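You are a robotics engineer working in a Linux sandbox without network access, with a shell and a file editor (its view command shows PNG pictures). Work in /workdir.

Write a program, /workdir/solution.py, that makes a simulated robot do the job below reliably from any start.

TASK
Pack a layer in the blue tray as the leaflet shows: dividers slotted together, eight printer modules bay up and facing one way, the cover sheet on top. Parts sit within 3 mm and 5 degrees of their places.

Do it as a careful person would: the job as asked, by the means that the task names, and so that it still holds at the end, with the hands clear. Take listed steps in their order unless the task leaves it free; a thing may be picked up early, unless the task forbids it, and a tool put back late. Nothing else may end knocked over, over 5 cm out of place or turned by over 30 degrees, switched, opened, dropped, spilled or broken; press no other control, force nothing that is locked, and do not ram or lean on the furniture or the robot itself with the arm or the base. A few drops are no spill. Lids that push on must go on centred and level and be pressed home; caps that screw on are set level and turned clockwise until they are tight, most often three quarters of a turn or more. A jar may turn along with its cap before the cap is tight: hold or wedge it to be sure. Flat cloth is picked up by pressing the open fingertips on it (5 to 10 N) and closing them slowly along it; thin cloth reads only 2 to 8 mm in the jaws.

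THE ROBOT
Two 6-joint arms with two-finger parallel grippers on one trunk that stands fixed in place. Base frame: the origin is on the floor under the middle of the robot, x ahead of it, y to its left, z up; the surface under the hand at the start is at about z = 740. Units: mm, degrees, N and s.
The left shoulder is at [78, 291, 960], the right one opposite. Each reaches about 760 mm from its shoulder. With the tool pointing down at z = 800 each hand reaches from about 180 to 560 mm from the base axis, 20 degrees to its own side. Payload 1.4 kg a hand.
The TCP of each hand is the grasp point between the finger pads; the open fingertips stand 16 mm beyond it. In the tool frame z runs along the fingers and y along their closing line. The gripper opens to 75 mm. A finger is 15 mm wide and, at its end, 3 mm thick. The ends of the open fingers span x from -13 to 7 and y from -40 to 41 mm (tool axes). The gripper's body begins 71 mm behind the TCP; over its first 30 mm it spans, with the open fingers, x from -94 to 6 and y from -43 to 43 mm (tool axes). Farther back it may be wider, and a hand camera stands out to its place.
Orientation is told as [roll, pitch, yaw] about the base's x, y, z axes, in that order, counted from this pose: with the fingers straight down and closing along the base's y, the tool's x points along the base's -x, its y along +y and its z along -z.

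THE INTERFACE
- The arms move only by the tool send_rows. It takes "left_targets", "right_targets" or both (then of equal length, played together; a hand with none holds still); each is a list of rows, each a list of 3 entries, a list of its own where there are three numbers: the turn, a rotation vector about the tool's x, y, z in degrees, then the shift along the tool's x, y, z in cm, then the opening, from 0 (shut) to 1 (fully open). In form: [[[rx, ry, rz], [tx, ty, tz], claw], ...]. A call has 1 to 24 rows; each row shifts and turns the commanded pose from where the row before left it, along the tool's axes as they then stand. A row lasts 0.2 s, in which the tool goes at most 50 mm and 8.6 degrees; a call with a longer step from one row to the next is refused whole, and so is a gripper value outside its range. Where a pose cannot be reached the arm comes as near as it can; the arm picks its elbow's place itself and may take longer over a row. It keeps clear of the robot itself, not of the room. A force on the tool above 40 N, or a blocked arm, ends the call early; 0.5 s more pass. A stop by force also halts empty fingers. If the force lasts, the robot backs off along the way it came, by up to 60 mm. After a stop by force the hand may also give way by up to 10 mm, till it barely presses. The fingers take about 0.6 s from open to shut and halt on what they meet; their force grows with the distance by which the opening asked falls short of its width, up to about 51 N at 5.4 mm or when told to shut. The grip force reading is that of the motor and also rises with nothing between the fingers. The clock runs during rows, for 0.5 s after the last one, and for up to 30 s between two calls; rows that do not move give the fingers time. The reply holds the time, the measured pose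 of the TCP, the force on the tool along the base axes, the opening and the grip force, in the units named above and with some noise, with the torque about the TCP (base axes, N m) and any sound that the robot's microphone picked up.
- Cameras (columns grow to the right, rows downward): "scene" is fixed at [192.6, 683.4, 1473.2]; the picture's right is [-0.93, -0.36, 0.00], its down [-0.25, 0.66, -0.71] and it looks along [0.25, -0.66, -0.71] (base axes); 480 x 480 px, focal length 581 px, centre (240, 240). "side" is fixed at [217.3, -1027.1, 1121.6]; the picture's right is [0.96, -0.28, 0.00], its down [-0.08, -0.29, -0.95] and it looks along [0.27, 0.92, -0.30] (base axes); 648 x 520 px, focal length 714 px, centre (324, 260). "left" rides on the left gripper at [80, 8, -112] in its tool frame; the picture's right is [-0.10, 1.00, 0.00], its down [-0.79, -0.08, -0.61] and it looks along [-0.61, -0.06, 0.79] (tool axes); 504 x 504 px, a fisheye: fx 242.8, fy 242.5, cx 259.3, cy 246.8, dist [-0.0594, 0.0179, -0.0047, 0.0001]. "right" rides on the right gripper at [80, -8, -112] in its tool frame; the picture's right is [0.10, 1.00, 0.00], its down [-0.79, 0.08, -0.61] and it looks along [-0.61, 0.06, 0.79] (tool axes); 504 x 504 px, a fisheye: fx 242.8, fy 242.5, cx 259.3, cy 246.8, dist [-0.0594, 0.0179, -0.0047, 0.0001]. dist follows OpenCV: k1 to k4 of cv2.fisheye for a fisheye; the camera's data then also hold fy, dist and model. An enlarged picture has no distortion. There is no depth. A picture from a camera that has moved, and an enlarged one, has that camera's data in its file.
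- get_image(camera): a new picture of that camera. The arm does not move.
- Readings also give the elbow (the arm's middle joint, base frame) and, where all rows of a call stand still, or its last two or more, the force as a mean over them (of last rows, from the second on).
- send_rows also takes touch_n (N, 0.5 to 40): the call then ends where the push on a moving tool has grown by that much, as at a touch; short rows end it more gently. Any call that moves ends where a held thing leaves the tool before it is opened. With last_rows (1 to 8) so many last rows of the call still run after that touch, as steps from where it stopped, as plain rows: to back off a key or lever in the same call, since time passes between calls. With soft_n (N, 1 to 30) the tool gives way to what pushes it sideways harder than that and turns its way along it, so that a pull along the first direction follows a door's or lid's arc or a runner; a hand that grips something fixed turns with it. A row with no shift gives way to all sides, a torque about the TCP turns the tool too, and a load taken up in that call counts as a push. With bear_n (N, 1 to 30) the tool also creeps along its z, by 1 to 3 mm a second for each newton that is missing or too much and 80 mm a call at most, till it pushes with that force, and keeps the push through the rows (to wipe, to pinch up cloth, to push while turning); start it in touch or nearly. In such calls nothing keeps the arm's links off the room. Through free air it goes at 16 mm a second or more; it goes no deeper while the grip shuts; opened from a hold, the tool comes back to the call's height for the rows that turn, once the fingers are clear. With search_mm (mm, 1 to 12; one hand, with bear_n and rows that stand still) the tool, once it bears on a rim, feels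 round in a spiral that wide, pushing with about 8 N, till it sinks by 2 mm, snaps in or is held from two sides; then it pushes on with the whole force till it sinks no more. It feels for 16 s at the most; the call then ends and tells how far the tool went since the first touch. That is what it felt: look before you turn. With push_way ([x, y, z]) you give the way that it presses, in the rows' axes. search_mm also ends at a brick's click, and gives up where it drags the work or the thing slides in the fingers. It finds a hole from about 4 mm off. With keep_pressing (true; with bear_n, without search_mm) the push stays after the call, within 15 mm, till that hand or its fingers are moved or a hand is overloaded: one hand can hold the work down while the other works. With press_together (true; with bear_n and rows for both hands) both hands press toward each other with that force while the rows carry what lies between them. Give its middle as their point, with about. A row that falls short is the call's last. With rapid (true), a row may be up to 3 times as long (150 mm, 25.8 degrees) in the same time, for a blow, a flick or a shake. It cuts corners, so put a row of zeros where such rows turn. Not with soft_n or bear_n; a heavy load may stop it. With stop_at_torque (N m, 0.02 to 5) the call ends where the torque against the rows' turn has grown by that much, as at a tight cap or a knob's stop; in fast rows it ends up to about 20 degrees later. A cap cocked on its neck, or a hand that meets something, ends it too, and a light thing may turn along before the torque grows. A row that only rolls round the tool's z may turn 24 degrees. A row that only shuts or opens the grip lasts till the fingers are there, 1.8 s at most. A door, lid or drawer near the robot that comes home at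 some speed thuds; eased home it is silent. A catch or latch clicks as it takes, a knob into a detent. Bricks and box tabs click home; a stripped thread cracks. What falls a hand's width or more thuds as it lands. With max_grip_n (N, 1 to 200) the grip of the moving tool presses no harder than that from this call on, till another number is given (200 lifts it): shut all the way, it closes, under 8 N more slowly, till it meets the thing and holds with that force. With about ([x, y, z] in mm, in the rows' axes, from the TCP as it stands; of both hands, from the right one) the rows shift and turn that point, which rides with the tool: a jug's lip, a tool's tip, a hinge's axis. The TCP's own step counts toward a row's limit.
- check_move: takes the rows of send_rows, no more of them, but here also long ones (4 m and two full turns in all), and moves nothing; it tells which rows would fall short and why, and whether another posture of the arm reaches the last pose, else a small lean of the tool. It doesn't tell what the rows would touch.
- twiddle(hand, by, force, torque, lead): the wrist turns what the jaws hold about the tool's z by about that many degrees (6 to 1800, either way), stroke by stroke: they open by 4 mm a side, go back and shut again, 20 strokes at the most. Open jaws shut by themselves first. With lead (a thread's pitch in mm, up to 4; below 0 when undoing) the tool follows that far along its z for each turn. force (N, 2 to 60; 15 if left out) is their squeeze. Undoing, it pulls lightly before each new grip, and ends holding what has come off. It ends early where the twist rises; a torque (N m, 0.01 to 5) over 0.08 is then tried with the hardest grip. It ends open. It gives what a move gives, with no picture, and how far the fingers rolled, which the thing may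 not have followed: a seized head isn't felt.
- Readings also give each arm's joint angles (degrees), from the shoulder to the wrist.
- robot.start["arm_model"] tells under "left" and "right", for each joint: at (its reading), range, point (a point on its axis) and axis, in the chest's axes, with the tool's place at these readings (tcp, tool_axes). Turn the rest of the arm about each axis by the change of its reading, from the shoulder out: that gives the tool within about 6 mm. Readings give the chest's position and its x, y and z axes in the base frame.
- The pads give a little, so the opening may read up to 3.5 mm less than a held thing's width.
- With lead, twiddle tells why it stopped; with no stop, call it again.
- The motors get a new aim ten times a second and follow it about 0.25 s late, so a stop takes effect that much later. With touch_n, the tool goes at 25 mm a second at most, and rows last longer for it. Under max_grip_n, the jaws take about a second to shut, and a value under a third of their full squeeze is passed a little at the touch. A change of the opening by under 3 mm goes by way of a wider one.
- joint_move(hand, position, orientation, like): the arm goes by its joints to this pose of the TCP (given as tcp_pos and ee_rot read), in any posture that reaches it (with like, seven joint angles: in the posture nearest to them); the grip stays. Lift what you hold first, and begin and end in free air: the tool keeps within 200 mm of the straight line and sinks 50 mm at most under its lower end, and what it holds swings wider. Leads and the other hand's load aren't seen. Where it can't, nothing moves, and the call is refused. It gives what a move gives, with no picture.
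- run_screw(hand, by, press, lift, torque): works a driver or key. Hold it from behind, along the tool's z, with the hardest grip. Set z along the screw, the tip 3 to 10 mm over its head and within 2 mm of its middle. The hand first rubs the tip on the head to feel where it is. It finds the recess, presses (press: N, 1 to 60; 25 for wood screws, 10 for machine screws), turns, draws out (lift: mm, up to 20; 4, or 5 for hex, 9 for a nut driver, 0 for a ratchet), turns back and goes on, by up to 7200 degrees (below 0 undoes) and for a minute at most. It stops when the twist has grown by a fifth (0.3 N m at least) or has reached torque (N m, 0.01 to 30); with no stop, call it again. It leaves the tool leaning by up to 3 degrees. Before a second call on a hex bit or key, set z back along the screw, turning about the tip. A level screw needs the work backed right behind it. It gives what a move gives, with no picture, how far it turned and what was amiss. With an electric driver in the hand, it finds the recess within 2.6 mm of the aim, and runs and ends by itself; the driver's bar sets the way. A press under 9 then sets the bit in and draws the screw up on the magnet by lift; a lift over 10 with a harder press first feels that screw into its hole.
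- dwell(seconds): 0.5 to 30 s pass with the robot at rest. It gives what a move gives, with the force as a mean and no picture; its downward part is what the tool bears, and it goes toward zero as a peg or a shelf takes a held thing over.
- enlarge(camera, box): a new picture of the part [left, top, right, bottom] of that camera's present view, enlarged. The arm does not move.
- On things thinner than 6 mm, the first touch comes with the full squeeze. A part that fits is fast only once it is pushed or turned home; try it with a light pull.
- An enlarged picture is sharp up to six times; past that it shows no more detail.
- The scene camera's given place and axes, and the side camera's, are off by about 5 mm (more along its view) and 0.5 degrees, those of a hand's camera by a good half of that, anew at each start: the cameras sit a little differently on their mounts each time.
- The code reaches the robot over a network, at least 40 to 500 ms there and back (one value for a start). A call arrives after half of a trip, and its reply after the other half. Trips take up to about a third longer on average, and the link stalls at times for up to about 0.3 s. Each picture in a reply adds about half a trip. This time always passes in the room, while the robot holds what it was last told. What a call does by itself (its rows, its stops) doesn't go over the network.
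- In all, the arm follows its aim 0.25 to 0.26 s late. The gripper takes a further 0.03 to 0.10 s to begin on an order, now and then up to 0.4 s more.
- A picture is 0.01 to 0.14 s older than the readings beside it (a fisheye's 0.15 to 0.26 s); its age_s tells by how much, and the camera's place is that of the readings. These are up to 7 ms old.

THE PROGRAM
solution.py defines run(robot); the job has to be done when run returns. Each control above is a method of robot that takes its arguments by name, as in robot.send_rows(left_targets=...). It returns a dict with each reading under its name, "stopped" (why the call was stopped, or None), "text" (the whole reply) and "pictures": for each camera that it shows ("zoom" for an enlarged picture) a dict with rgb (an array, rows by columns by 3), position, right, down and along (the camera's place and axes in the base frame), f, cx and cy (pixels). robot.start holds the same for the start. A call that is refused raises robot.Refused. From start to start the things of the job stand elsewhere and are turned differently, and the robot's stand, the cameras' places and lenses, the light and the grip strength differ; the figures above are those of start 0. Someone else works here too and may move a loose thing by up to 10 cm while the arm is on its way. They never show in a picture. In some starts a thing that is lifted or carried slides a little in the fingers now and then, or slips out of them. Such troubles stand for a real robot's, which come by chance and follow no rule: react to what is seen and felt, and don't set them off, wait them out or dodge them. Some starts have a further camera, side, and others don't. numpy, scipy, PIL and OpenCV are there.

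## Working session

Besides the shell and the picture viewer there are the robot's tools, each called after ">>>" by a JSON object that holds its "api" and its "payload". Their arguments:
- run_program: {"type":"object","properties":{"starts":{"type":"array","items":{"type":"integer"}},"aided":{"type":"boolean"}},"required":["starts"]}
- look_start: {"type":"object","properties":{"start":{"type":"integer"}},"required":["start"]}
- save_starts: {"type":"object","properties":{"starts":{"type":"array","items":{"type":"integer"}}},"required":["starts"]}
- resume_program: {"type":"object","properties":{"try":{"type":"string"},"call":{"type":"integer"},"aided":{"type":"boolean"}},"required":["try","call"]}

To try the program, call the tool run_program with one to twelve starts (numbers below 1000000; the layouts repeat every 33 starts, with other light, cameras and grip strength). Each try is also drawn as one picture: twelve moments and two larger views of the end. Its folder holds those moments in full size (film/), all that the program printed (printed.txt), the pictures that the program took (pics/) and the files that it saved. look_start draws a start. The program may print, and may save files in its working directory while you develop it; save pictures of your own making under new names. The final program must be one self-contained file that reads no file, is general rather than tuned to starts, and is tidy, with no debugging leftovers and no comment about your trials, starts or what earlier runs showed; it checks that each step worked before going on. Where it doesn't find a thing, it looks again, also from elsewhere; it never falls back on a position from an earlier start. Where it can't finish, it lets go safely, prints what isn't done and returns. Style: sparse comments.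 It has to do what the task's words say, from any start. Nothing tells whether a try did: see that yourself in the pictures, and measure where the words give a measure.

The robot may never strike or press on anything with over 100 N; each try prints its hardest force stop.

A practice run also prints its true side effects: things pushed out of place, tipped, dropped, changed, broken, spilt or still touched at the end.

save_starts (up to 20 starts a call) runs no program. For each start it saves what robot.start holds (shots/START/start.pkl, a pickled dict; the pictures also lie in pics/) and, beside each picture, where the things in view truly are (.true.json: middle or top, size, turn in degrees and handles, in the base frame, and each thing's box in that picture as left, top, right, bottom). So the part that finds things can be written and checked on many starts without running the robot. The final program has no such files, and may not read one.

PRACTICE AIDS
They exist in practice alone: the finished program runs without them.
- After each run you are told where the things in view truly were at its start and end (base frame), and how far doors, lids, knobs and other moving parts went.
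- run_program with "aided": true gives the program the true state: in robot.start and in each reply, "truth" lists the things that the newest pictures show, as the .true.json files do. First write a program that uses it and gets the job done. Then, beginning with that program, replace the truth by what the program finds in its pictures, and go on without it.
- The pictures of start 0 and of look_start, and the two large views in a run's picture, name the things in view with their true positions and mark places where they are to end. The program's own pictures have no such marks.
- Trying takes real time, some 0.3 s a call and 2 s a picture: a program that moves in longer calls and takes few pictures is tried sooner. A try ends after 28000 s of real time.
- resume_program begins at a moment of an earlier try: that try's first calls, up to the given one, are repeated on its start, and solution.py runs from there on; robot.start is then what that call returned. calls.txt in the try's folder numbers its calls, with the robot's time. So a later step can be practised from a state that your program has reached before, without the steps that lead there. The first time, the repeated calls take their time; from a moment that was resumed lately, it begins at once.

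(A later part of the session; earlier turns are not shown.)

```bash
cd /workdir && cat dev/modules.py
```

```text
from strips import *  # dev

CELLS = [frame([x, y, 20]) for y in (35, -35) for x in (123, 41, -41, -123)]
TIPPED, BAR = frame([0, 9, -16], rx(-24)) @ frame([0, -9, 16]), np.array([0, 23, 14.8])
LOOKOUTS = ((430, 190), (660, 150), (330, -60), (280, 250), (620, 350), (620, -10), (430, 380), (240, 60))
FLOOR_MIDDLE, FLOOR_REACH, FLOOR_CELL = np.array([500.0, 50.0]), 550, 5.0
FINGERTIPS = box((-7, 5.3), (-3, 3), (16,))
PATIENT = (12, 8, 5, 5, 3, 3, 1.8, 1.2)

Wall = collections.namedtuple("Wall", "angle distance thickness depth near cost")
Grip = collections.namedtuple("Grip", "held taken thickness cost")
Move = collections.namedtuple("Move", "cost arm module grip")
# A module's side plates, head and lip: the way each faces, how low it is pinched for a cell, how far off its middle at most.
WALLS = (Wall(0, 33.3, 3.5, 7, 5, 0), Wall(180, 33.3, 3.5, 7, 5, 0), Wall(90, 18.8, 15, 6.5, 15, 3), Wall(270, 27.8, 1.6, 5, 15, 8))


def wall_grip(wall, heading, tilt, height, along, lean=0, skew=0):
    """A pinch of a wall, as held and as taken: taken at a lean or askew, the module swings into line."""
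    along = -8.5 * math.cos(math.radians(wall.angle)) + heading * along
    rise = 5.5 * abs(math.sin(math.radians(tilt)))
    tip = frame(R=rz(wall.angle)) @ frame([wall.distance, along, height + rise])
    low = max(height - lean / 14, (wall.thickness / 2 + 13) * math.sin(math.radians(lean)) - 12.5)
    slant = frame([0, 0, low - height + rise * (math.cos(math.radians(lean)) - 1)], rz(skew) @ ry(lean))
    tool = pinch([0, 0, 0], 90 * heading, tilt)
    cost = wall.cost + 0.1 * abs(tilt - 10) + 0.5 * max(tilt - 38, 0) + lean * (0.4 + wall.thickness / 25) + 0.3 * abs(skew)
    return Grip(tip @ tool, tip @ slant @ tool, wall.thickness, cost)


PINCHES = list(itertools.product(WALLS, (1, -1), (-15, 0, 10, 20, 30, 38, 44, 49)))
CELL_GRIPS = [wall_grip(wall, heading, tilt, wall.depth, 0.2 * tilt - 4.3) for wall, heading, tilt in PINCHES]
RELAY_GRIPS = [wall_grip(wall, heading, tilt, 1.5, 0.2 * tilt - 4.3) for wall, heading, tilt in PINCHES]
FAR_GRIPS = [wall_grip(wall, heading, tilt, 1.5, -wall.near, lean, skew) for wall, heading, tilt in PINCHES if tilt > 0
             for lean in (0, 15, 24, 31, 38, 44, 50) for skew in (0, 15, -15, 30, -30)]


def restings(T, eye):
    """The poses on the table, upright and tipped on its head, in which a module's white bar shows where it does at T."""
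    sight = apply(T, BAR) - eye
    for rest in (np.eye(4), TIPPED):
        pose = frame([0, 0, TABLE + 17], rz(yaw_of(T))) @ rest
        bar = apply(pose, BAR)
        yield frame(eye + sight * (bar[2] - eye[2]) / sight[2] - bar) @ pose


def hand_points(opening):
    """Points on the fingers, the hand's body and its camera."""
    rings = ((16, -7, 3), (3, -18, 5), (-10, -30, 8), (-32, -50, 17), (-60, -94, 27))
    points = [box((back, (back + 5) / 2, 5), np.outer((-1, 1), (opening / 2, opening / 2 + thick)).ravel(), (z,))
              for z, back, thick in rings]
    body = [box((-96, -44, 8), (-50, 0, 50), (-66, -100)), box((-82, -6), (-38, 38), (-170, -240)),
            box((40, 72, 100), (-22, 22), (-134, -106))]
    return np.vstack(points + body)


class Modules(Dividers):
    """Brings the modules to their cells, by way of a free spot on the table where one grip cannot do it."""

    def __init__(self, robot):
        super().__init__(robot)
        self.packed, self.measured, self.verdicts = {}, set(), [0] * len(CELLS)
        self.pinched, self.snags = None, []
        size = round(2 * FLOOR_REACH / FLOOR_CELL) + 1
        self.floor, self.mapped = np.zeros((2, size, size), np.uint8)
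        self.headroom = np.full((size, size), 99.0)

    @property
    def modules(self):
        return [b for b in self.things if b.shape is MODULE]

    @property
    def loose(self):
        return [b for b in self.modules if b not in self.packed.values()]

    def grid(self, points):
        index = np.round((points[..., :2] - FLOOR_MIDDLE + FLOOR_REACH) / FLOOR_CELL).astype(int)
        return tuple(np.clip(index, 0, len(self.floor) - 1).T[::-1])

    def map_floor(self, arm, view):
        """Notes where the table is bare, and how far each spot is from large things that the job does not know."""
        maps, _ = overhead(view, arm.riders, FLOOR_MIDDLE, FLOOR_REACH, TABLE, FLOOR_CELL)
        self.floor |= maps["mat"] + maps["tan"] > 0.6
        self.mapped |= maps["seen"] > 0
        for body in self.modules + [self.tray]:
            rows, columns = self.grid(apply(body.world, body.shape.bounds + 10 * np.sign(body.shape.bounds)))
            cv2.fillConvexPoly(self.floor, cv2.convexHull(np.c_[columns, rows].astype(np.int32)), 1)
        tall = cv2.morphologyEx(self.mapped & (1 - self.floor), cv2.MORPH_OPEN, np.ones((8, 8), np.uint8))
        for corner in (self.tray.pose[:2, 3] + [0, 220], np.array([STAND.bounds[-1, 0] + 40, 1000])):
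            row, column = self.grid(corner)
            tall[:row + 1, :column] = 0
        self.headroom = np.minimum(cv2.distanceTransform(1 - tall, cv2.DIST_L2, 3), 20) * FLOOR_CELL

    def fit_module(self, views, module, guesses, free, radii, least, tag=""):
        """Tells whether a module fits; a weak fit is tried to either side too, as grey brackets mimic the bar's ends."""
        if not self.choose(views, module, guesses, free, radii, 0.7 * least, 0.8, tag):
            return False
        if module.score < 0.8 and free[module][0] > 1:
            self.choose(views, module, [module.pose @ frame([x, 0, 0]) for x in (4, -4)], free, FINE, module.score, 0.8, tag)
        return module.score > least

    def sight_loose(self, arm, module):
        """Fits a module that rests on the table, where it was or near there."""
        view, eye, start = arm.picture(module.corners, 0.12), arm.camera.world[:3, 3], module.pose

        def guesses():
            yield start
            yield from restings(start, eye)
            yield from restings(self.search(arm, view, MODULE, TABLE + 30, start[:2, 3], 30)[0][1], eye)
            yield from restings(start @ frame(BAR, rz(180)) @ frame(-BAR), eye)
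        return self.fit_module([view], module, guesses(), {module: (8, 8, 4, 6, 5, 8)}, PATIENT, 0.56, "module")

    def sight_in_tray(self, arm, module, askew=True):
        """Fits a module in the tray: as seated, by its white parts, or else as lying askew."""
        views = [arm.picture(), arm.picture(module.corners, 0.1)]
        start, seated, around = module.pose, level(module.pose, 20), {self.tray: flat(3, 1), arm.hand: HAND_SIGMA}
        module.shaded = True
        if self.fit_module(views, module, [seated], {module: (3, 3, 0.3, 0.5, 0.5, 4), **around}, NEAR[1:], 0.62, "packed"):
            return True
        module.shaded, module.pose = False, start
        leans = [seated @ twist([0, 0, 8, a, b, 0]) for a, b in ((18, 0), (-18, 0), (0, 16), (0, -16))]
        free = {module: (6, 6, 6, 9, 9, 9), **around}
        if askew and self.fit_module(views, module, [start] + leans, free, PATIENT, 0.65, "askew"):
            return True
        module.shaded, module.pose = True, start
        return False

    def sight_held(self, arm, least=0.7, others=()):
        """Finds how the module sits between the pads, where it can slide and swing; tells whether it shows there."""
        module = arm.held
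        view, start, across = arm.picture(module.corners, 0.12), module.pose, np.abs(module.pose[1, :3])
        slides = [TIPS @ twist([x, 0, z, 0, swing, 0]) @ inv(TIPS) @ start
                  for x, z, swing in ((0, 4, 0), (0, 0, 16), (0, 0, -16), (4, 0, 0), (-4, 0, 0), (9, 0, 0), (-9, 0, 0))]
        module.shaded, between_pads = False, np.r_[4 - 3.5 * across, 3 + 4 * across]
        self.study([view], {module: between_pads}, NEAR, "held")
        if module.score < 0.4:
            module.pose = start
        for guesses, sigma, radii in ((slides, between_pads, NEAR), ([start, *others], (5, 5, 5, 9, 9, 9), PATIENT)):
            if module.score < 0.68:
                self.choose([view], module, guesses, {module: sigma}, radii, max(module.score + 0.12, least), 0.8, "slid")
        note("   held", apply(inv(module.pose), TIPS[:3, 3]), untwist(inv(start) @ module.pose), module.shares)  # dev
        self.pinched = module.pose
        return module.score > 0.5 and MODULE.distance(apply(inv(module.pose), [[0, 0, 13]]))[0] < 5

    def survey(self, places=(), least=1):
        """Looks for the loose modules afresh, from one place after another till all are accounted for."""
        lost = [b for b in self.loose if b not in (self.left.held, self.right.held)]
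        self.things = [b for b in self.things if b not in lost]
        for count, (x, y) in enumerate([*places, *LOOKOUTS], 1):
            arm = self.left if y > -20 else self.right
            self.vantage(arm, np.array([x, y, TABLE]), 360, 58)
            view = arm.picture()
            for merit, T in self.search(arm, view, MODULE, TABLE + 30, (x, y), 290, 12):
                sight = apply(inv(arm.camera.world), T[:3, 3])
                if merit > 0.72 and np.abs(sight[:2]).max() < 1.15 * sight[2] and T[1, 3] > self.tray.pose[1, 3] - 330:
                    self.consider(arm, Body(MODULE, T))
            self.map_floor(arm, view)
            if len(self.modules) >= len(CELLS) and count >= least:
                return

    def consider(self, arm, module):
        """Takes a close look at what may be a module, and adds it to the known things if it is a new one."""
        def new():
            return all(np.linalg.norm(b.world[:3, 3] - module.world[:3, 3]) > 42 for b in self.modules)
        if np.all(np.abs(apply(inv(self.tray.pose), module.pose[:3, 3])[:2]) < (170, 75)):
            module.put_on(self.tray)
        if not new(): return  # dev
        if new() and (self.sight_in_tray if module.on else self.sight_loose)(arm, module) and new():
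            self.things.append(module)
        note("candidate", module.world[:2, 3], module in self.things, module.score, math.degrees(math.acos(module.pose[2, 2])), versus(module, "printer"))  # dev

    def obstacles(self, *ignored):
        bodies = [b for b in self.things if b not in ignored and b.on not in (self.left.hand, self.right.hand)]
        frames = np.array([inv(b.world @ frame(b.shape.bounds.mean(0))) for b in bodies] + [np.eye(4)])
        return frames, np.array([np.ptp(b.shape.bounds, axis=0) / 2 for b in bodies] + [(2000, 2000, TABLE)])

    def around(self, module, in_tray):
        """What the hand has to keep clear of when it takes or leaves a module."""
        return self.obstacles(module, *[b for b in self.things if in_tray and b.shape in (TRAY, LONG, SHORT)])

    def strain(self, arm, T, opening, obstacles):
        """The cost of a tool pose, for nearness to the arm's limits and to other things."""
        if margin(ik(arm.side, T)) < 0:
            return np.inf
        points, (frames, halves) = apply(T, hand_points(opening)), obstacles
        local = points @ frames[:, :3, :3].transpose(0, 2, 1) + frames[:, None, :3, 3]
        clearance = (np.abs(local) - halves[:, None]).max(2).min()
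        room = comfort(arm, T, arm.above(T)) if clearance > 2.5 else -1
        if room < 3.5:
            return np.inf
        cramped = self.headroom[self.grid(points[points[:, 2] < TABLE + 125])].min() < 8
        snagged = sum(np.linalg.norm(untwist(snag @ T)) < 20 for snag in self.snags)
        return 0.8 * max(15 - room, 0) + 2 * max(8 - room, 0) + 2 * max(9 - clearance, 0) + 25 * (cramped + snagged)

    def endings(self, index, module=None):
        """The ways in which an arm can hold a module in a cell."""
        obstacles, cell = self.around(module, True), self.tray.pose @ CELLS[index]
        options = [(arm, grip) for arm in self.arms for grip in CELL_GRIPS]
        moves = [Move(grip.cost + self.strain(arm, cell @ grip.held, grip.thickness + 5, obstacles), arm, None, grip)
                 for arm, grip in options]
        return sorted((m for m in moves if m.cost < np.inf), key=lambda m: m.cost)

    def takings(self, module, pose, moves):
        """Those of the moves that can begin with the module at a pose, with that cost added."""
        obstacles, gap = self.around(module, module.on is self.tray), 8 if module.on is self.tray else 20
        moves = [m._replace(module=module, cost=m.cost + self.strain(m.arm, pose @ m.grip.taken, m.grip.thickness + gap, obstacles))
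                 for m in moves]
        return sorted((m for m in moves if m.cost < np.inf), key=lambda m: m.cost)

    def free_spots(self, module):
        """Bare places between the arms, the handiest first."""
        bare = cv2.distanceTransform(self.floor, cv2.DIST_L2, 3) * FLOOR_CELL
        points = box(np.arange(250, 560, 15), np.arange(-200, 330, 15), (TABLE + 16.5,))
        frames, halves = self.obstacles(module)
        local = points @ frames[:-1, :3, :3].transpose(0, 2, 1) + frames[:-1, None, :3, 3]
        room = np.linalg.norm(np.maximum(np.abs(local) - halves[:-1, None], 0)[..., :2], axis=2).min(0)
        cost = np.linalg.norm(points[:, :2] - [350, -20], axis=1) + 4 * np.maximum(75 - room, 0)
        spots = []
        for i in np.argsort(cost):
            if room[i] > 54 and bare[self.grid(points[i])] > 36 and all(np.linalg.norm(points[i] - s) > 50 for s in spots):
                spots.append(points[i])
        return spots[:8]

    def plan_relay(self, beginnings, endings):
        """The best of these moves of one module to a free spot from which one of the endings can take it."""
        module, best = beginnings[0].module, (np.inf, None, None)
        obstacles, probe = self.around(module, False), module.on
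        module.on = None
        for rank, spot in enumerate(self.free_spots(module)):
            for yaw in range(0, 360, 20):
                place = frame(spot, rz(yaw))
                onward = min([m.cost for m in self.takings(module, place, endings)] + [90 + abs(wrap(yaw + 70)) / 10]) + 1.5 * rank
                for move in beginnings:
                    if onward + move.cost < best[0]:
                        cost = onward + move.cost + self.strain(move.arm, place @ move.grip.held, move.grip.thickness + 12, obstacles)
                        best = min(best, (cost, move, place), key=lambda option: option[0])
        module.on = probe
        return best

    def beginnings(self, modules, grips):
        """For each module that these grips can take, its best moves."""
        options = [Move(grip.cost, arm, None, grip) for arm in self.arms for grip in grips]
        return sorted(filter(None, (self.takings(b, b.world, options)[:24] for b in modules)), key=lambda moves: moves[0].cost)

    def plan_move(self, index):
        """The next move toward filling a cell, and the place where it leaves the module."""
        cell, misplaced = Body(None, CELLS[index], self.tray), self.packed.get(index)
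        endings = self.endings(index, misplaced)
        if not endings:
            raise Trouble("a cell is out of reach")
        for arm in self.arms:
            if arm.held:
                move = Move(0, arm, arm.held, Grip(inv(arm.held.pose), None, arm.width, 0))
                if self.strain(arm, cell.world @ move.grip.held, arm.width + 5, self.around(arm.held, True)) < np.inf:
                    return move, cell
                _, move, place = self.plan_relay([move], endings[:10])
                if move:
                    return move, Body(None, place)
                arm.put_back()
        modules = [misplaced] if misplaced else [b for b in self.loose if b.on] or self.loose
        direct = sorted((m for b in modules for m in self.takings(b, b.world, endings)[:1]), key=lambda m: m.cost)
        best = (direct[0].cost - 15, direct[0], cell) if direct else (np.inf, None, None)
        if best[0] < endings[0].cost + 10:
            return best[1:]
        for grips in (RELAY_GRIPS, FAR_GRIPS):
            for moves in self.beginnings(modules, grips):
                cost, move, place = self.plan_relay(moves, endings[:10])
                if move:
                    best = min(best, (cost, move, Body(None, place)), key=lambda option: option[0])
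                    break
            if best[1] and best[1].cost < 35:
                break
        if best[1] is None:
            raise Trouble("no module can be brought to its cell")
        return best[1:]

    def forget(self, module):
        self.packed = {i: b for i, b in self.packed.items() if b is not module}

    def find_tray(self, arm):
        """Brings the tray's place up to date; tells whether it was about where it had been."""
        before = self.tray.pose
        if self.relocate(arm, self.tray, TABLE + 22):
            return np.linalg.norm(untwist(inv(before) @ self.tray.pose)) < 15
        self.look_for(arm, self.tray, TABLE + 22, "tray")
        return False

    def hover(self, arm, module, grip, opening):
        """Brings the open fingers over a module, and finds its place from there."""
        for attempt in range(4):
            before = module.world
            arm.travel(arm.above(before @ grip.taken))
            if module.on:
                if not self.find_tray(arm):
                    continue
            elif not self.sight_loose(arm, module):
                self.survey([before[:2, 3]])
                break
            note("   at module", untwist(inv(before) @ module.world), module.shares, versus(module, "printer"))  # dev
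            if self.strain(arm, module.world @ grip.taken, opening, self.around(module, module.on is not None)) == np.inf:
                raise Trouble("a module needs another grip")
            if np.linalg.norm(untwist(inv(before) @ module.world)) < 14:
                return
        raise Trouble("a module was not where it had been")

    def pick_module(self, arm, module, grip):
        opening, aslant = grip.thickness + (8 if module.on else 20), not np.allclose(grip.held, grip.taken)
        arm.jaws(opening)
        self.hover(arm, module, grip, opening)
        T = module.world @ grip.taken
        self.snags.append(inv(T))
        self.measured.discard(module)
        arm.line(lifted(T, 15))
        arm.trim(lifted(T, 15), gauge(TIPS, (2.5, 1.2 if module.on else 3, 3, 2, 2, 2)), 3)
        arm.line(T, step=6, free=False)
        arm.trim(T, gauge(TIPS, (2.5, 3, 1.2, 2, 2, 2)), 3, free=False)
        miss = untwist(inv(T) @ arm.pose) * [1, 0, 1, 0, 1, 0]
        if apply(arm.pose, TIPS[:3, 3])[2] > apply(T, TIPS[:3, 3])[2] + (8 if aslant else 5):
            raise Trouble("the fingers do not get down to a module")
        arm.jaws(0)
        note("   gripped", arm.width, untwist(inv(T) @ arm.pose))  # dev
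        if not (0.9 < arm.width < opening - 3 if aslant else 0.55 * grip.thickness < arm.width < grip.thickness + 4.5):
            raise Trouble("a module was missed")
        self.forget(module)
        stood, rise = inv(arm.pose) @ module.world, 32 if module.on else 15
        arm.grasp(module, inv(grip.held @ twist(miss)))
        arm.line(lifted(arm.pose, rise), step=6, free=False)
        if not self.sight_held(arm, 0.55, [between(module.pose, stood, s) for s in (0.33, 0.66, 1) if aslant]):
            arm.put_back()
            raise Trouble("a module does not sit in the fingers as it should")
        self.snags.pop()

    def watch_module(self, arm, cell):
        """The held module's twist from its cell, as new pictures show it."""
        module = arm.held
        views = [arm.picture(), arm.picture(module.corners, 0.1)]
        module.pose, module.shaded = self.pinched, module.world[2, 3] < TABLE + 36
        self.study(views, {module: (1, 1, 1, 2, 2, 2), self.tray: flat(3, 1), arm.hand: HAND_SIGMA}, NEAR[1:], "watch")
        note("   watch", untwist(inv(cell.world) @ module.world), "in hand", untwist(inv(self.pinched) @ module.pose), module.shares, self.tray.shares)  # dev
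        if self.tray.score < 0.45:
            raise Trouble("the tray was lost from sight")
        return untwist(inv(cell.world) @ module.world)

    def put_module(self, arm, place):
        module = arm.held

        def goal(height):
            return place.world @ frame([0, 0, height]) @ inv(module.pose)
        for attempt in range(3):
            arm.travel(arm.above(goal(0)))
            if not place.on or self.find_tray(arm):
                break
        self.sight_held(arm)
        if place.on:
            self.lower_into_cell(arm, place, goal)
        else:
            arm.line(goal(12))
            arm.line(goal(-1), step=5, free=False)
        arm.release(arm.width + (6 if place.on else 12), place.on)
        arm.line(lifted(arm.pose, 14), step=5, free=False)
        arm.line(arm.above(arm.pose, 25), free=False)

    def lower_into_cell(self, arm, cell, goal):
        """Lowers the module till it all but stands; the fingertips stay above the dividers, which they would push off."""
        module = arm.held

        def tips(T):
            return apply(inv(self.tray.pose) @ T, FINGERTIPS)[:, 2].min() - (SEAT + 11)
        for attempt in range(3):
            arm.line(goal(28), step=8, free=not attempt)
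            if attempt:
                self.sight_held(arm)
                self.watch_module(arm, cell)
            arm.trim(goal(28), gauge(module.pose, (1.2, 1.2, 3, 1.2, 1.2, 1.2)), 3)
            height = max(2.4 - tips(goal(0)), 1.5)
            arm.line(goal(height + 1), step=6, free=False)
            for trial in range(5):
                miss = self.watch_module(arm, cell)
                if miss[2] > height + 8:
                    break
                note("   tips", tips(arm.pose), height)  # dev
                centred = np.linalg.norm(miss[:2]) < 1.2 + 0.2 * trial and np.abs(miss[3:]).max() < 2.5 + 0.3 * trial
                if centred and tips(arm.pose) > 1 and miss[2] < height + 2.2 or trial == 4 and miss[2] < height + 4:
                    return
                arm.trim(goal(height), gauge(module.pose, (0.7, 0.7, 1.0, 1.3, 1.3, 1.3)), 3, free=False)
        raise Trouble("a module does not go into its cell")

    def inspect(self, arm, index):
        """Measures a packed module; one that does not show well keeps its place, unless its cell is bare."""
        module = self.packed[index]
        before = module.pose  # dev
        X = apply(inv(arm.camera.world), module.world[:3, 3])
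        reach, drop = np.linalg.norm(X), arm.camera.world[2, 3] - module.world[2, 3]
        in_view = reach < 320 and X[2] > 0.7 * reach and drop > 0.6 * reach
        self.measured.add(module)
        if not (in_view and self.sight_in_tray(arm, module, askew=False)):
            self.vantage(arm, module.world[:3, 3], 230, 65)
            self.find_tray(arm)
            if not self.sight_in_tray(arm, module):
                maps, _ = overhead(arm.lens, arm.riders, module.world[:2, 3], 12, TABLE + 26, 3.0)
                note("   unseen", (maps["blue"] + maps["tan"]).mean())  # dev
                if (maps["blue"] + maps["tan"]).mean() > 0.5:
                    self.forget(module)
                    self.survey([module.world[:2, 3]])
        note("   packed", index, untwist(inv(CELLS[index]) @ module.pose), "moved", untwist(inv(before) @ module.pose)[:2], module.shares, in_tray("printer"))  # dev

    def sits_well(self, index, allowed=3.0):
        miss = untwist(inv(CELLS[index]) @ self.packed[index].pose)
        return np.linalg.norm(miss[:2]) < allowed and abs(miss[2]) < 2.8 and np.linalg.norm(miss[3:]) < 4.2

    def fill_cell(self, index):
        """Moves modules till the cell holds one that sits well; each correction is judged a little more leniently."""
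        arm = self.right
        for attempt in range(8):
            if index in self.packed and self.packed[index] not in self.measured:
                self.inspect(arm, index)
            if index in self.packed:
                self.verdicts[index] += 1
                if self.sits_well(index, min(1.95 + 0.25 * self.verdicts[index], 3.0)) or self.verdicts[index] > 5:
                    return
            elif not self.loose:
                self.survey()
            move, place = self.plan_move(index)
            arm = move.arm
            note("MOVE", index, arm.side, "cell" if place.on else "relay", move.cost, move.module.world[:3, 3], yaw_of(move.module.world), "grip", move.grip.thickness, move.grip.cost, place.world[:3, 3])  # dev
            if arm.held is None:
                self.pick_module(arm, move.module, move.grip)
            self.put_module(arm, place)
            if place.on:
                self.packed[index] = move.module
        raise Trouble("a module does not come to sit in its place")
```

```bash
cd /workdir && cat dev/eyes.py dev/job.py
```

```text
from find import *  # dev

HAND_SIGMA = (1.5, 1.5, 2.0, 0.4, 0.4, 0.3)
WATCHER_SIGMA = (6, 6, 6, 1.5, 1.5, 1.5)
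WIDE, NEAR, FINE = (20, 14, 9, 5, 3, 1.8, 1.2), (8, 5, 3, 1.8, 1.2), (3, 1.8, 1.2, 1.2)
TIPS = frame([0, 0, 16])


def flat(shift, yaw):
    """The sigma of a thing that may only slide on the table."""
    return shift, shift, 0, 0, 0, yaw


def facing(T, like):
    """T, turned by half a turn if that brings its y axis nearer to a direction."""
    return T @ frame(R=rz(180 * (T[:2, 1] @ like[:2] < 0)))


def pinch(tip, yaw=0.0, tilt=0.0, lean=0.0):
    """The tool frame that puts the fingertips at a point."""
    return pointing(tip, yaw, tilt, lean) @ inv(TIPS)


def comfort(arm, *poses):
    """How far the arm stays from its limits at these tool poses; below zero out of reach."""
    room = 90.0
    for T in poses:
        q = arm.joints(T)
        if q is None:
            return -1.0
        room = min(room, margin(q), (q[2] - Q_LOW[2]) / 3, stand_gap(arm.side, fk(arm.side, q)))
    return room


class Scene:
    """The arms, and what is known of the things on the table."""

    def __init__(self, robot):
        self.robot = robot
        self.left, self.right = self.arms = Arm(robot, "left"), Arm(robot, "right")
        self.left.partner, self.right.partner = self.right, self.left
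        self.things, self.stand, self.tray = [], Body(STAND, np.eye(4)), None

    def study(self, views, free, radii=NEAR, tag=""):
        """Fits the free bodies (body: sigma) to the views; these may be hands, whose local correction then follows."""
        parts = [b for arm in self.arms for b in [arm.hand] + arm.fingers]
        measured = [b for b in free if b not in parts]
        measured += [b for b in self.things if b.on in measured and b not in free and b.shape in (LONG, SHORT)]
        bodies = self.things + parts + [self.stand] + [b for b in measured if b not in self.things]
        before = {b: b.pose.copy() for b in free}  # dev
        fit(views, bodies, measured, {b: np.array(sigma, float) for b, sigma in free.items()}, radii)
        for arm in self.arms:
            arm.settle()
        n = keep(tag, views, bodies, before, {b: np.array(s, float) for b, s in free.items()}, measured, radii, q=[a.q for a in self.arms], width=[a.width for a in self.arms])  # dev
        note(f"look {n} {tag}", *[f"\n      {NAMES[id(b.shape)]} {b.shares}/{b.seen} moved {untwist(inv(before[b]) @ b.pose)} sd {b.spread}" for b in free])  # dev

    def choose(self, views, body, guesses, free, radii, least, enough=0.0, tag=""):
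        """Fits from guesses of a body's pose, and keeps the best result if it scores at least so much."""
        before = best = {b: (b.pose, b.shares) for b in free}
        for guess in guesses:
            for b in free:
                b.pose = guess if b is body else before[b][0]
            self.study(views, free, radii, tag)
            if body.score > least and body.seen > 25:
                least, best = body.score, {b: (b.pose, b.shares) for b in free}
                if body.score > enough:
                    break
        for b in free:
            b.pose, b.shares = best[b]
        for arm in self.arms:
            arm.settle()
        return best is not before

    def search(self, arm, view, shape, top, centre, reach, count=1):
        return locate(view, arm.riders, shape, top, centre, reach, count)

    def relocate(self, arm, body, top, sigma=HAND_SIGMA, least=0.48):
        """Finds a thing that stands level where it was, or near there, in a new picture; tells whether it did."""
        view = arm.picture()

        def guesses():
            yield body.pose
            for _, T in self.search(arm, view, body.shape, top, body.pose[:2, 3], 150, 2):
                yield facing(T, body.pose[:2, 1])
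        return self.choose([view], body, guesses(), {body: flat(10, 3), arm.hand: sigma}, WIDE, least, 0.72, "find")

    def look_for(self, arm, body, top, name):
        for shift, azimuth, distance, elevation in ((0, None, 300, 70), (70, 150, 380, 60), (-70, 210, 380, 60)):
            self.vantage(arm, body.pose[:3, 3] + [0, shift, 0], distance, elevation, azimuth)
            if self.relocate(arm, body, top, least=0.55):
                return
        raise Trouble(f"the {name} was not found")

    def vantage(self, arm, target, distance, elevation, azimuth=None, beside=False):
        """Brings the camera to look at a point, as nearly from the given side as the arm allows."""
        if azimuth is None:
            away = root(arm.side) - target
            azimuth = math.degrees(math.atan2(away[1], away[0]))
        options = itertools.product((0, -30, 40, 80, 130, 200), (0, -8, 8, -16, 16, -30), (0, -10, 10, -20, 20, -35, 35, -50, 50))
        weights = np.array([0.08, 1, 1] if beside else [0.25, 1, 0.5])
        for dd, de, da in sorted(options, key=lambda o: np.linalg.norm(o * weights)):
            eye = target + rz(azimuth + da) @ ry(-elevation - de) @ [distance + dd, 0, 0]
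            T = pointing(eye, azimuth + da + 180, 66 - elevation - de) @ frame(-arm.camera.pose[:3, 3])
            q = arm.joints(T, 7)
            if q is not None and arm.lowest(T) > CLEAR and not (beside and arm.gap([q]) < ARMS_APART + 25):
                note("vantage", arm.side, distance + dd, elevation + de, azimuth + da)  # dev
                return arm.travel(T, not beside)
        raise Trouble(f"the {arm.side} arm finds no place to look from")

    def sight_fingers(self, arm):
        """Finds where the camera sits relative to the fingers."""
        arm.picture()
        view = arm.picture(apply(arm.pose, box((-6, 6), (-44, 44), (-15, 16))))
        fit([view], arm.fingers, arm.fingers, {arm.camera: np.array([3, 3, 3, 0.3, 0.3, 0.3])}, (6, 4, 2.5, 1.5, 0.8, 0.6))
        note("fingers", arm.side, untwist(inv(MOUNTS[arm.side]) @ arm.camera.pose), [f.shares for f in arm.fingers])  # dev

    def viewpoints(self, arm, count):
        """Widely different tool poses from which the arm sees the tray."""
        rng, options = np.random.default_rng(1), []
        x, y = self.tray.pose[:2, 3]
        corners = apply(self.tray.pose, box((-165, 0, 165), (-71, 71), (22,)))
        for _ in range(4000):
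            place = [rng.uniform(250, x), y + rng.uniform(-200, 420), rng.uniform(850, 950)]
            T = pointing(place, rng.uniform(-130, 130), rng.uniform(-5, 35), rng.uniform(-25, 25))
            q = ik(arm.side, T)
            if margin(q) > 10 and abs(q[0]) < 62 and stand_gap(arm.side, T) > 25:
                X = apply(inv(T @ arm.camera.pose), corners)
                uv = arm.lens.project(X)
                clear = arm.lens.inside(uv, 25) & (uv[:, 1] < 240) & (np.linalg.norm(X, axis=1) < 530)
                if clear.sum() >= 5:
                    options.append(q)
        chosen, scale = [arm.q], np.array([1.5, 1, 1, 1, 1, 0.35])
        while options and len(chosen) <= count:
            gaps = [min(np.linalg.norm((q - c) * scale) for c in chosen) for q in options]
            chosen.append(options.pop(int(np.argmax(gaps))))
        tour = [chosen.pop(0)]
        while chosen:
            tour.append(chosen.pop(int(np.argmin([np.abs(q - tour[-1]).max() for q in chosen]))))
        return [fk(arm.side, q) for q in tour[1:]]

    def sight_tray(self, arm, centre, reach):
        """The empty tray as the arm sees it from where it stands; None if unseen."""
        view = arm.picture()
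        merit, T = self.search(arm, view, TRAY, TABLE + 22, centre, reach)[0]
        tray = Body(TRAY, facing(T, [1, 0]))
        self.study([view], {tray: (20, 20, 15, 4, 4, 5)}, WIDE, "tray")
        return tray if merit > 0.5 and tray.score > 0.52 and tray.seen > 100 else None

    def calibrate_arms(self):
        """Finds the tray, and fits both arms' models to its looks from many postures."""
        sightings = []
        for arm in self.arms:
            arm.sync()
        for arm, first in ((self.right, pointing([370, -190, 960], 0, 25)), (self.left, pointing([380, 120, 960], -40, 20))):
            arm.partner.park(False)
            arm.travel(first)
            self.sight_fingers(arm)
            for shift in ((0, 0), (60, 70), (0, -90), (-40, 90)):
                if self.tray is None:
                    arm.travel(frame([*shift, 0]) @ first)
                    self.tray = self.sight_tray(arm, (500, -180), 270)
            if self.tray is None:
                raise Trouble("the tray was not found")
            self.tray.pose = level(self.tray.pose, TABLE)
            for T in self.viewpoints(arm, 7):
                arm.travel(T)
                tray = self.sight_tray(arm, self.tray.pose[:2, 3], 130)
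                if tray:
                    sightings.append((arm, arm.q, arm.play, inv(arm.pose) @ tray.pose, tray.cov))
                    misses = calibrate(sightings, self.arms, self.tray)
                    arm.correct(np.eye(4))
            note("calibrated", arm.side, misses, "\n", arm.model, self.tray.pose[:3, 3], yaw_of(self.tray.pose))  # dev
        self.things.append(self.tray)
from modules import *  # dev

COVER_SEAT, COVER_TOP = frame([0, 0, 37]), TABLE + 38
COVER_IN_HAND = (1.0, 1.0, 1.5, 2, 2, 1)


def cover_grips():
    """Pinches of the bridge between the holes, or else of the strip between a hole and a long edge."""
    spots = [(0, 0, 90, 24, 0)] + [(x, y, 0, 64, 12) for x in (-24, 24) for y in (-44, 44)]
    grips = []
    for (x, y, yaw, width, cost), flip, tilt in itertools.product(spots, (0, 180), range(0, 36, 5)):
        tool = frame([x, y, 0], rz(yaw + flip)) @ pinch([0.11 * tilt - 2, 0, -2.8 - 0.075 * tilt], 0, tilt)
        grips.append(Grip(tool, tool, width, cost + 0.3 * abs(tilt - 20)))
    return grips


class Job(Modules):
    """The whole job: each step is tried again, after a new look, when it runs into trouble."""

    def __init__(self, robot):
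        super().__init__(robot)
        self.cover = None

    def find_cover(self):
        self.things = [b for b in self.things if b is not self.cover]
        self.cover = Body(COVER, frame([*(self.tray.pose[:2, 3] - [60, 305]), COVER_TOP - 1.5]))
        self.look_for(self.right, self.cover, COVER_TOP, "cover")
        self.things.append(self.cover)
        note("cover", versus(self.cover, "cover sheet"))  # dev

    def cover_seat(self, held):
        """The half turn of the cover on the tray that the arm does best, and its comfort there."""
        seats = [COVER_SEAT @ frame(R=rz(a)) for a in (0, 180)]
        ends = [self.tray.pose @ seat @ held for seat in seats]
        rooms = [comfort(self.right, T, self.right.above(T)) for T in ends]
        return seats[int(np.argmax(rooms))], max(rooms)

    def plan_cover(self):
        arm, best = self.right, (np.inf, None)
        for grip in cover_grips():
            T = self.cover.world @ grip.taken
            room = min(comfort(arm, T, arm.above(T)), self.cover_seat(grip.held)[1])
            cost = grip.cost + 2 * max(12 - room, 0)
            if room > 3.5 and cost < best[0]:
                best = cost, grip
        if best[1] is None:
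            raise Trouble("the cover is out of reach")
        return best[1]

    def pick_cover(self):
        arm, cover = self.right, self.cover
        cover.put_on(None)
        for attempt in range(4):
            grip, before = self.plan_cover(), cover.pose
            arm.jaws(grip.thickness + 21)
            arm.travel(arm.above(cover.pose @ grip.taken, 55))
            if not self.relocate(arm, cover, cover.pose[2, 3] + 1.5):
                self.look_for(arm, cover, cover.pose[2, 3] + 1.5, "cover")
            elif np.linalg.norm(untwist(inv(before) @ cover.pose)) < 12:
                break
        else:
            raise Trouble("the cover does not stay in view")
        arm.line(lifted(cover.pose @ grip.taken, 14))
        self.study([arm.picture()], {cover: flat(2, 0.7), arm.hand: HAND_SIGMA}, NEAR, "holes")
        T = cover.pose @ grip.taken
        arm.trim(lifted(T, 12), gauge(TIPS, (2, 2, 3, 1.5, 2, 1.5)), 3)
        arm.line(T, step=5, free=False)
        arm.trim(T, gauge(TIPS, (2, 2.5, 0.9, 1.2, 2, 1.5)), 3, free=False)
        arm.jaws(0)
        note("   gripped", arm.width, untwist(inv(T) @ arm.pose), cover.shares, versus(cover, "cover sheet"))  # dev
        if abs(arm.width - grip.thickness) > 7:
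            raise Trouble("the cover was missed")
        arm.grasp(cover, inv(arm.pose) @ cover.pose)
        arm.line(lifted(arm.pose, 15), step=5, free=False)
        if not self.choose([arm.picture()], cover, [cover.pose], {cover: (3, 3, 2, 3, 3, 3)}, NEAR, 0.55, tag="held"):
            arm.put_back()
            raise Trouble("the cover does not sit in the fingers as it should")

    def watch_cover(self, seat, sigma=COVER_IN_HAND, radii=NEAR):
        """The cover's twist from its seat, as both cameras show it; a low cover hides the tray, which then counts as known."""
        tray = self.tray
        tray.shaded = self.cover.world[2, 3] < COVER_TOP + 25
        free = {tray: flat(0.2, 0.06)} if tray.shaded else {tray: flat(3, 1), self.left.hand: WATCHER_SIGMA}
        self.study(self.both_views(self.cover), {**free, self.right.hand: HAND_SIGMA, self.cover: sigma}, radii, "cover")
        note("   cover", untwist(inv(tray.pose @ seat) @ self.cover.world), self.cover.shares, tray.shares, in_tray("cover sheet"))  # dev
        seen, tray.shaded = self.cover.score > 0.4 and (tray.shaded or tray.score > 0.4), False
        if not seen:
            raise Trouble("the cover or the tray was lost from sight")
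        return untwist(inv(tray.pose @ seat) @ self.cover.world)

    def put_cover(self):
        arm, cover = self.right, self.cover
        seat = self.cover_seat(inv(cover.pose))[0]

        def goal(height):
            return self.tray.pose @ seat @ frame([0, 0, height]) @ inv(cover.pose)
        if abs(wrap(yaw_of(cover.world) - yaw_of(self.tray.pose @ seat))) > 30:
            arm.line(lifted(arm.pose, 35), free=False)
            middle = between(cover.world, self.tray.pose @ seat @ frame([0, 0, 50]), 0.5)
            middle[0, 3] = np.clip(middle[0, 3], 370, self.tray.pose[0, 3] - 20)
            arm.travel(middle @ inv(cover.pose))
        arm.travel(goal(45))
        self.post_watcher(self.tray.pose @ seat, 138)
        self.watch_cover(seat, (2, 2, 2, 5, 5, 2), WIDE)
        arm.line(goal(9), step=8)
        self.watch_cover(seat)
        for attempt in range(3):
            arm.trim(goal(6), gauge(cover.pose, (0.7, 0.7, 2, 1, 0.6, 0.4)), 4)
            arm.line(goal(-1), step=3, free=False)
            miss = self.watch_cover(seat)
            if np.linalg.norm(miss[:2]) < 1.1 + 0.3 * attempt and abs(miss[5]) < 1:
                break
            if attempt < 2:
                arm.line(goal(7), step=4, free=False)
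        arm.release(arm.width + 14, self.tray)
        arm.line(lifted(arm.pose, 15), step=5, free=False)
        arm.line(arm.above(arm.pose, 30), free=False)
        return seat

    def place_cover(self):
        if self.right.held is None:
            self.left.park(False)
            self.pick_cover()
        miss = self.watch_cover(self.put_cover(), (3, 3, 1, 1, 1, 2))
        if np.linalg.norm(miss[:2]) > 2.2 or abs(miss[2]) > 3 or np.linalg.norm(miss[3:]) > 2:
            raise Trouble("the cover does not sit in its place")

    def check_cells(self):
        """Looks at every packed module once more, and puts right those that were disturbed."""
        arm = self.right
        for x in (82, -82):
            self.vantage(arm, apply(self.tray.pose, [x, 0, 20]), 230, 70)
            self.find_tray(arm)
            for index in [i for i in self.packed if CELLS[i][0, 3] * x > 0]:
                self.inspect(arm, index)
        for index in range(len(CELLS)):
            self.fill_cell(index)

    def recover(self):
        """Frees the arms after a trouble, and looks for what has left the fingers."""
        for arm in self.arms:
            if not arm.synced:
                arm.sync()
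            lost = arm.held if arm.width < 0.7 else None
            if lost:
                arm.release(20)
                self.things.remove(lost)
            elif arm.held is None and arm.claw == 0:
                arm.jaws(arm.width + 12)
            arm.rise()
            if lost and lost.shape is MODULE:
                self.survey([lost.pose[:2, 3]])

    def persist(self, step, *args):
        for attempt in range(5):
            try:
                if attempt:
                    self.recover()
                return step(*args)
            except (Trouble, self.robot.Refused) as trouble:
                reason = str(trouble)
                note("TROUBLE", step.__name__, args, reason)  # dev
                dev_trouble(reason)  # dev
        raise Trouble(reason)

    def withdraw(self):
        """Puts back whatever is held where it was taken, and brings the arms clear."""
        for arm in self.arms:
            if arm.held:
                arm.put_back()
            arm.rise()
        for arm in self.arms:
            arm.park(False)


def run(robot):
    robot = Spy(robot)  # dev
    job = Job(robot)  # final
    job, first = dev_begin(robot)  # dev
    steps = [("finding the tray", job.calibrate_arms), ("finding the modules", job.survey, (), 3),
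             ("finding the cover", job.find_cover), ("finding the dividers", job.find_rack), ("reaching the tray", job.draw_tray)]
    steps += [(f"divider {i + 1}", job.place_divider, i) for i in range(len(SEATS))]
    steps += [(f"module {i + 1}", job.fill_cell, i) for i in range(len(CELLS))]
    steps += [("checking the modules", job.check_cells), ("the cover", job.place_cover)]
    for i, (name, *step) in enumerate(steps):
        if i < first or dev_skip(job, i): continue  # dev
        note("STEP", name); save_state(job, i)  # dev
        try:
            job.persist(*step)
        except Trouble as trouble:
            print(f"Not done ({trouble}):", ", ".join(name for name, *_ in steps[i:]))
            break
        except Exception: dev_crash(); break  # dev
    for index in job.packed:
        if not job.sits_well(index):
            print(f"Not done: module {index + 1} sits off its place.")
    _DEV["cap"] = 1e9  # dev
    try:
        job.persist(job.withdraw)
    except Trouble as trouble:
        print(f"The arms could not be brought clear ({trouble}).")
    dev_end()  # dev
```

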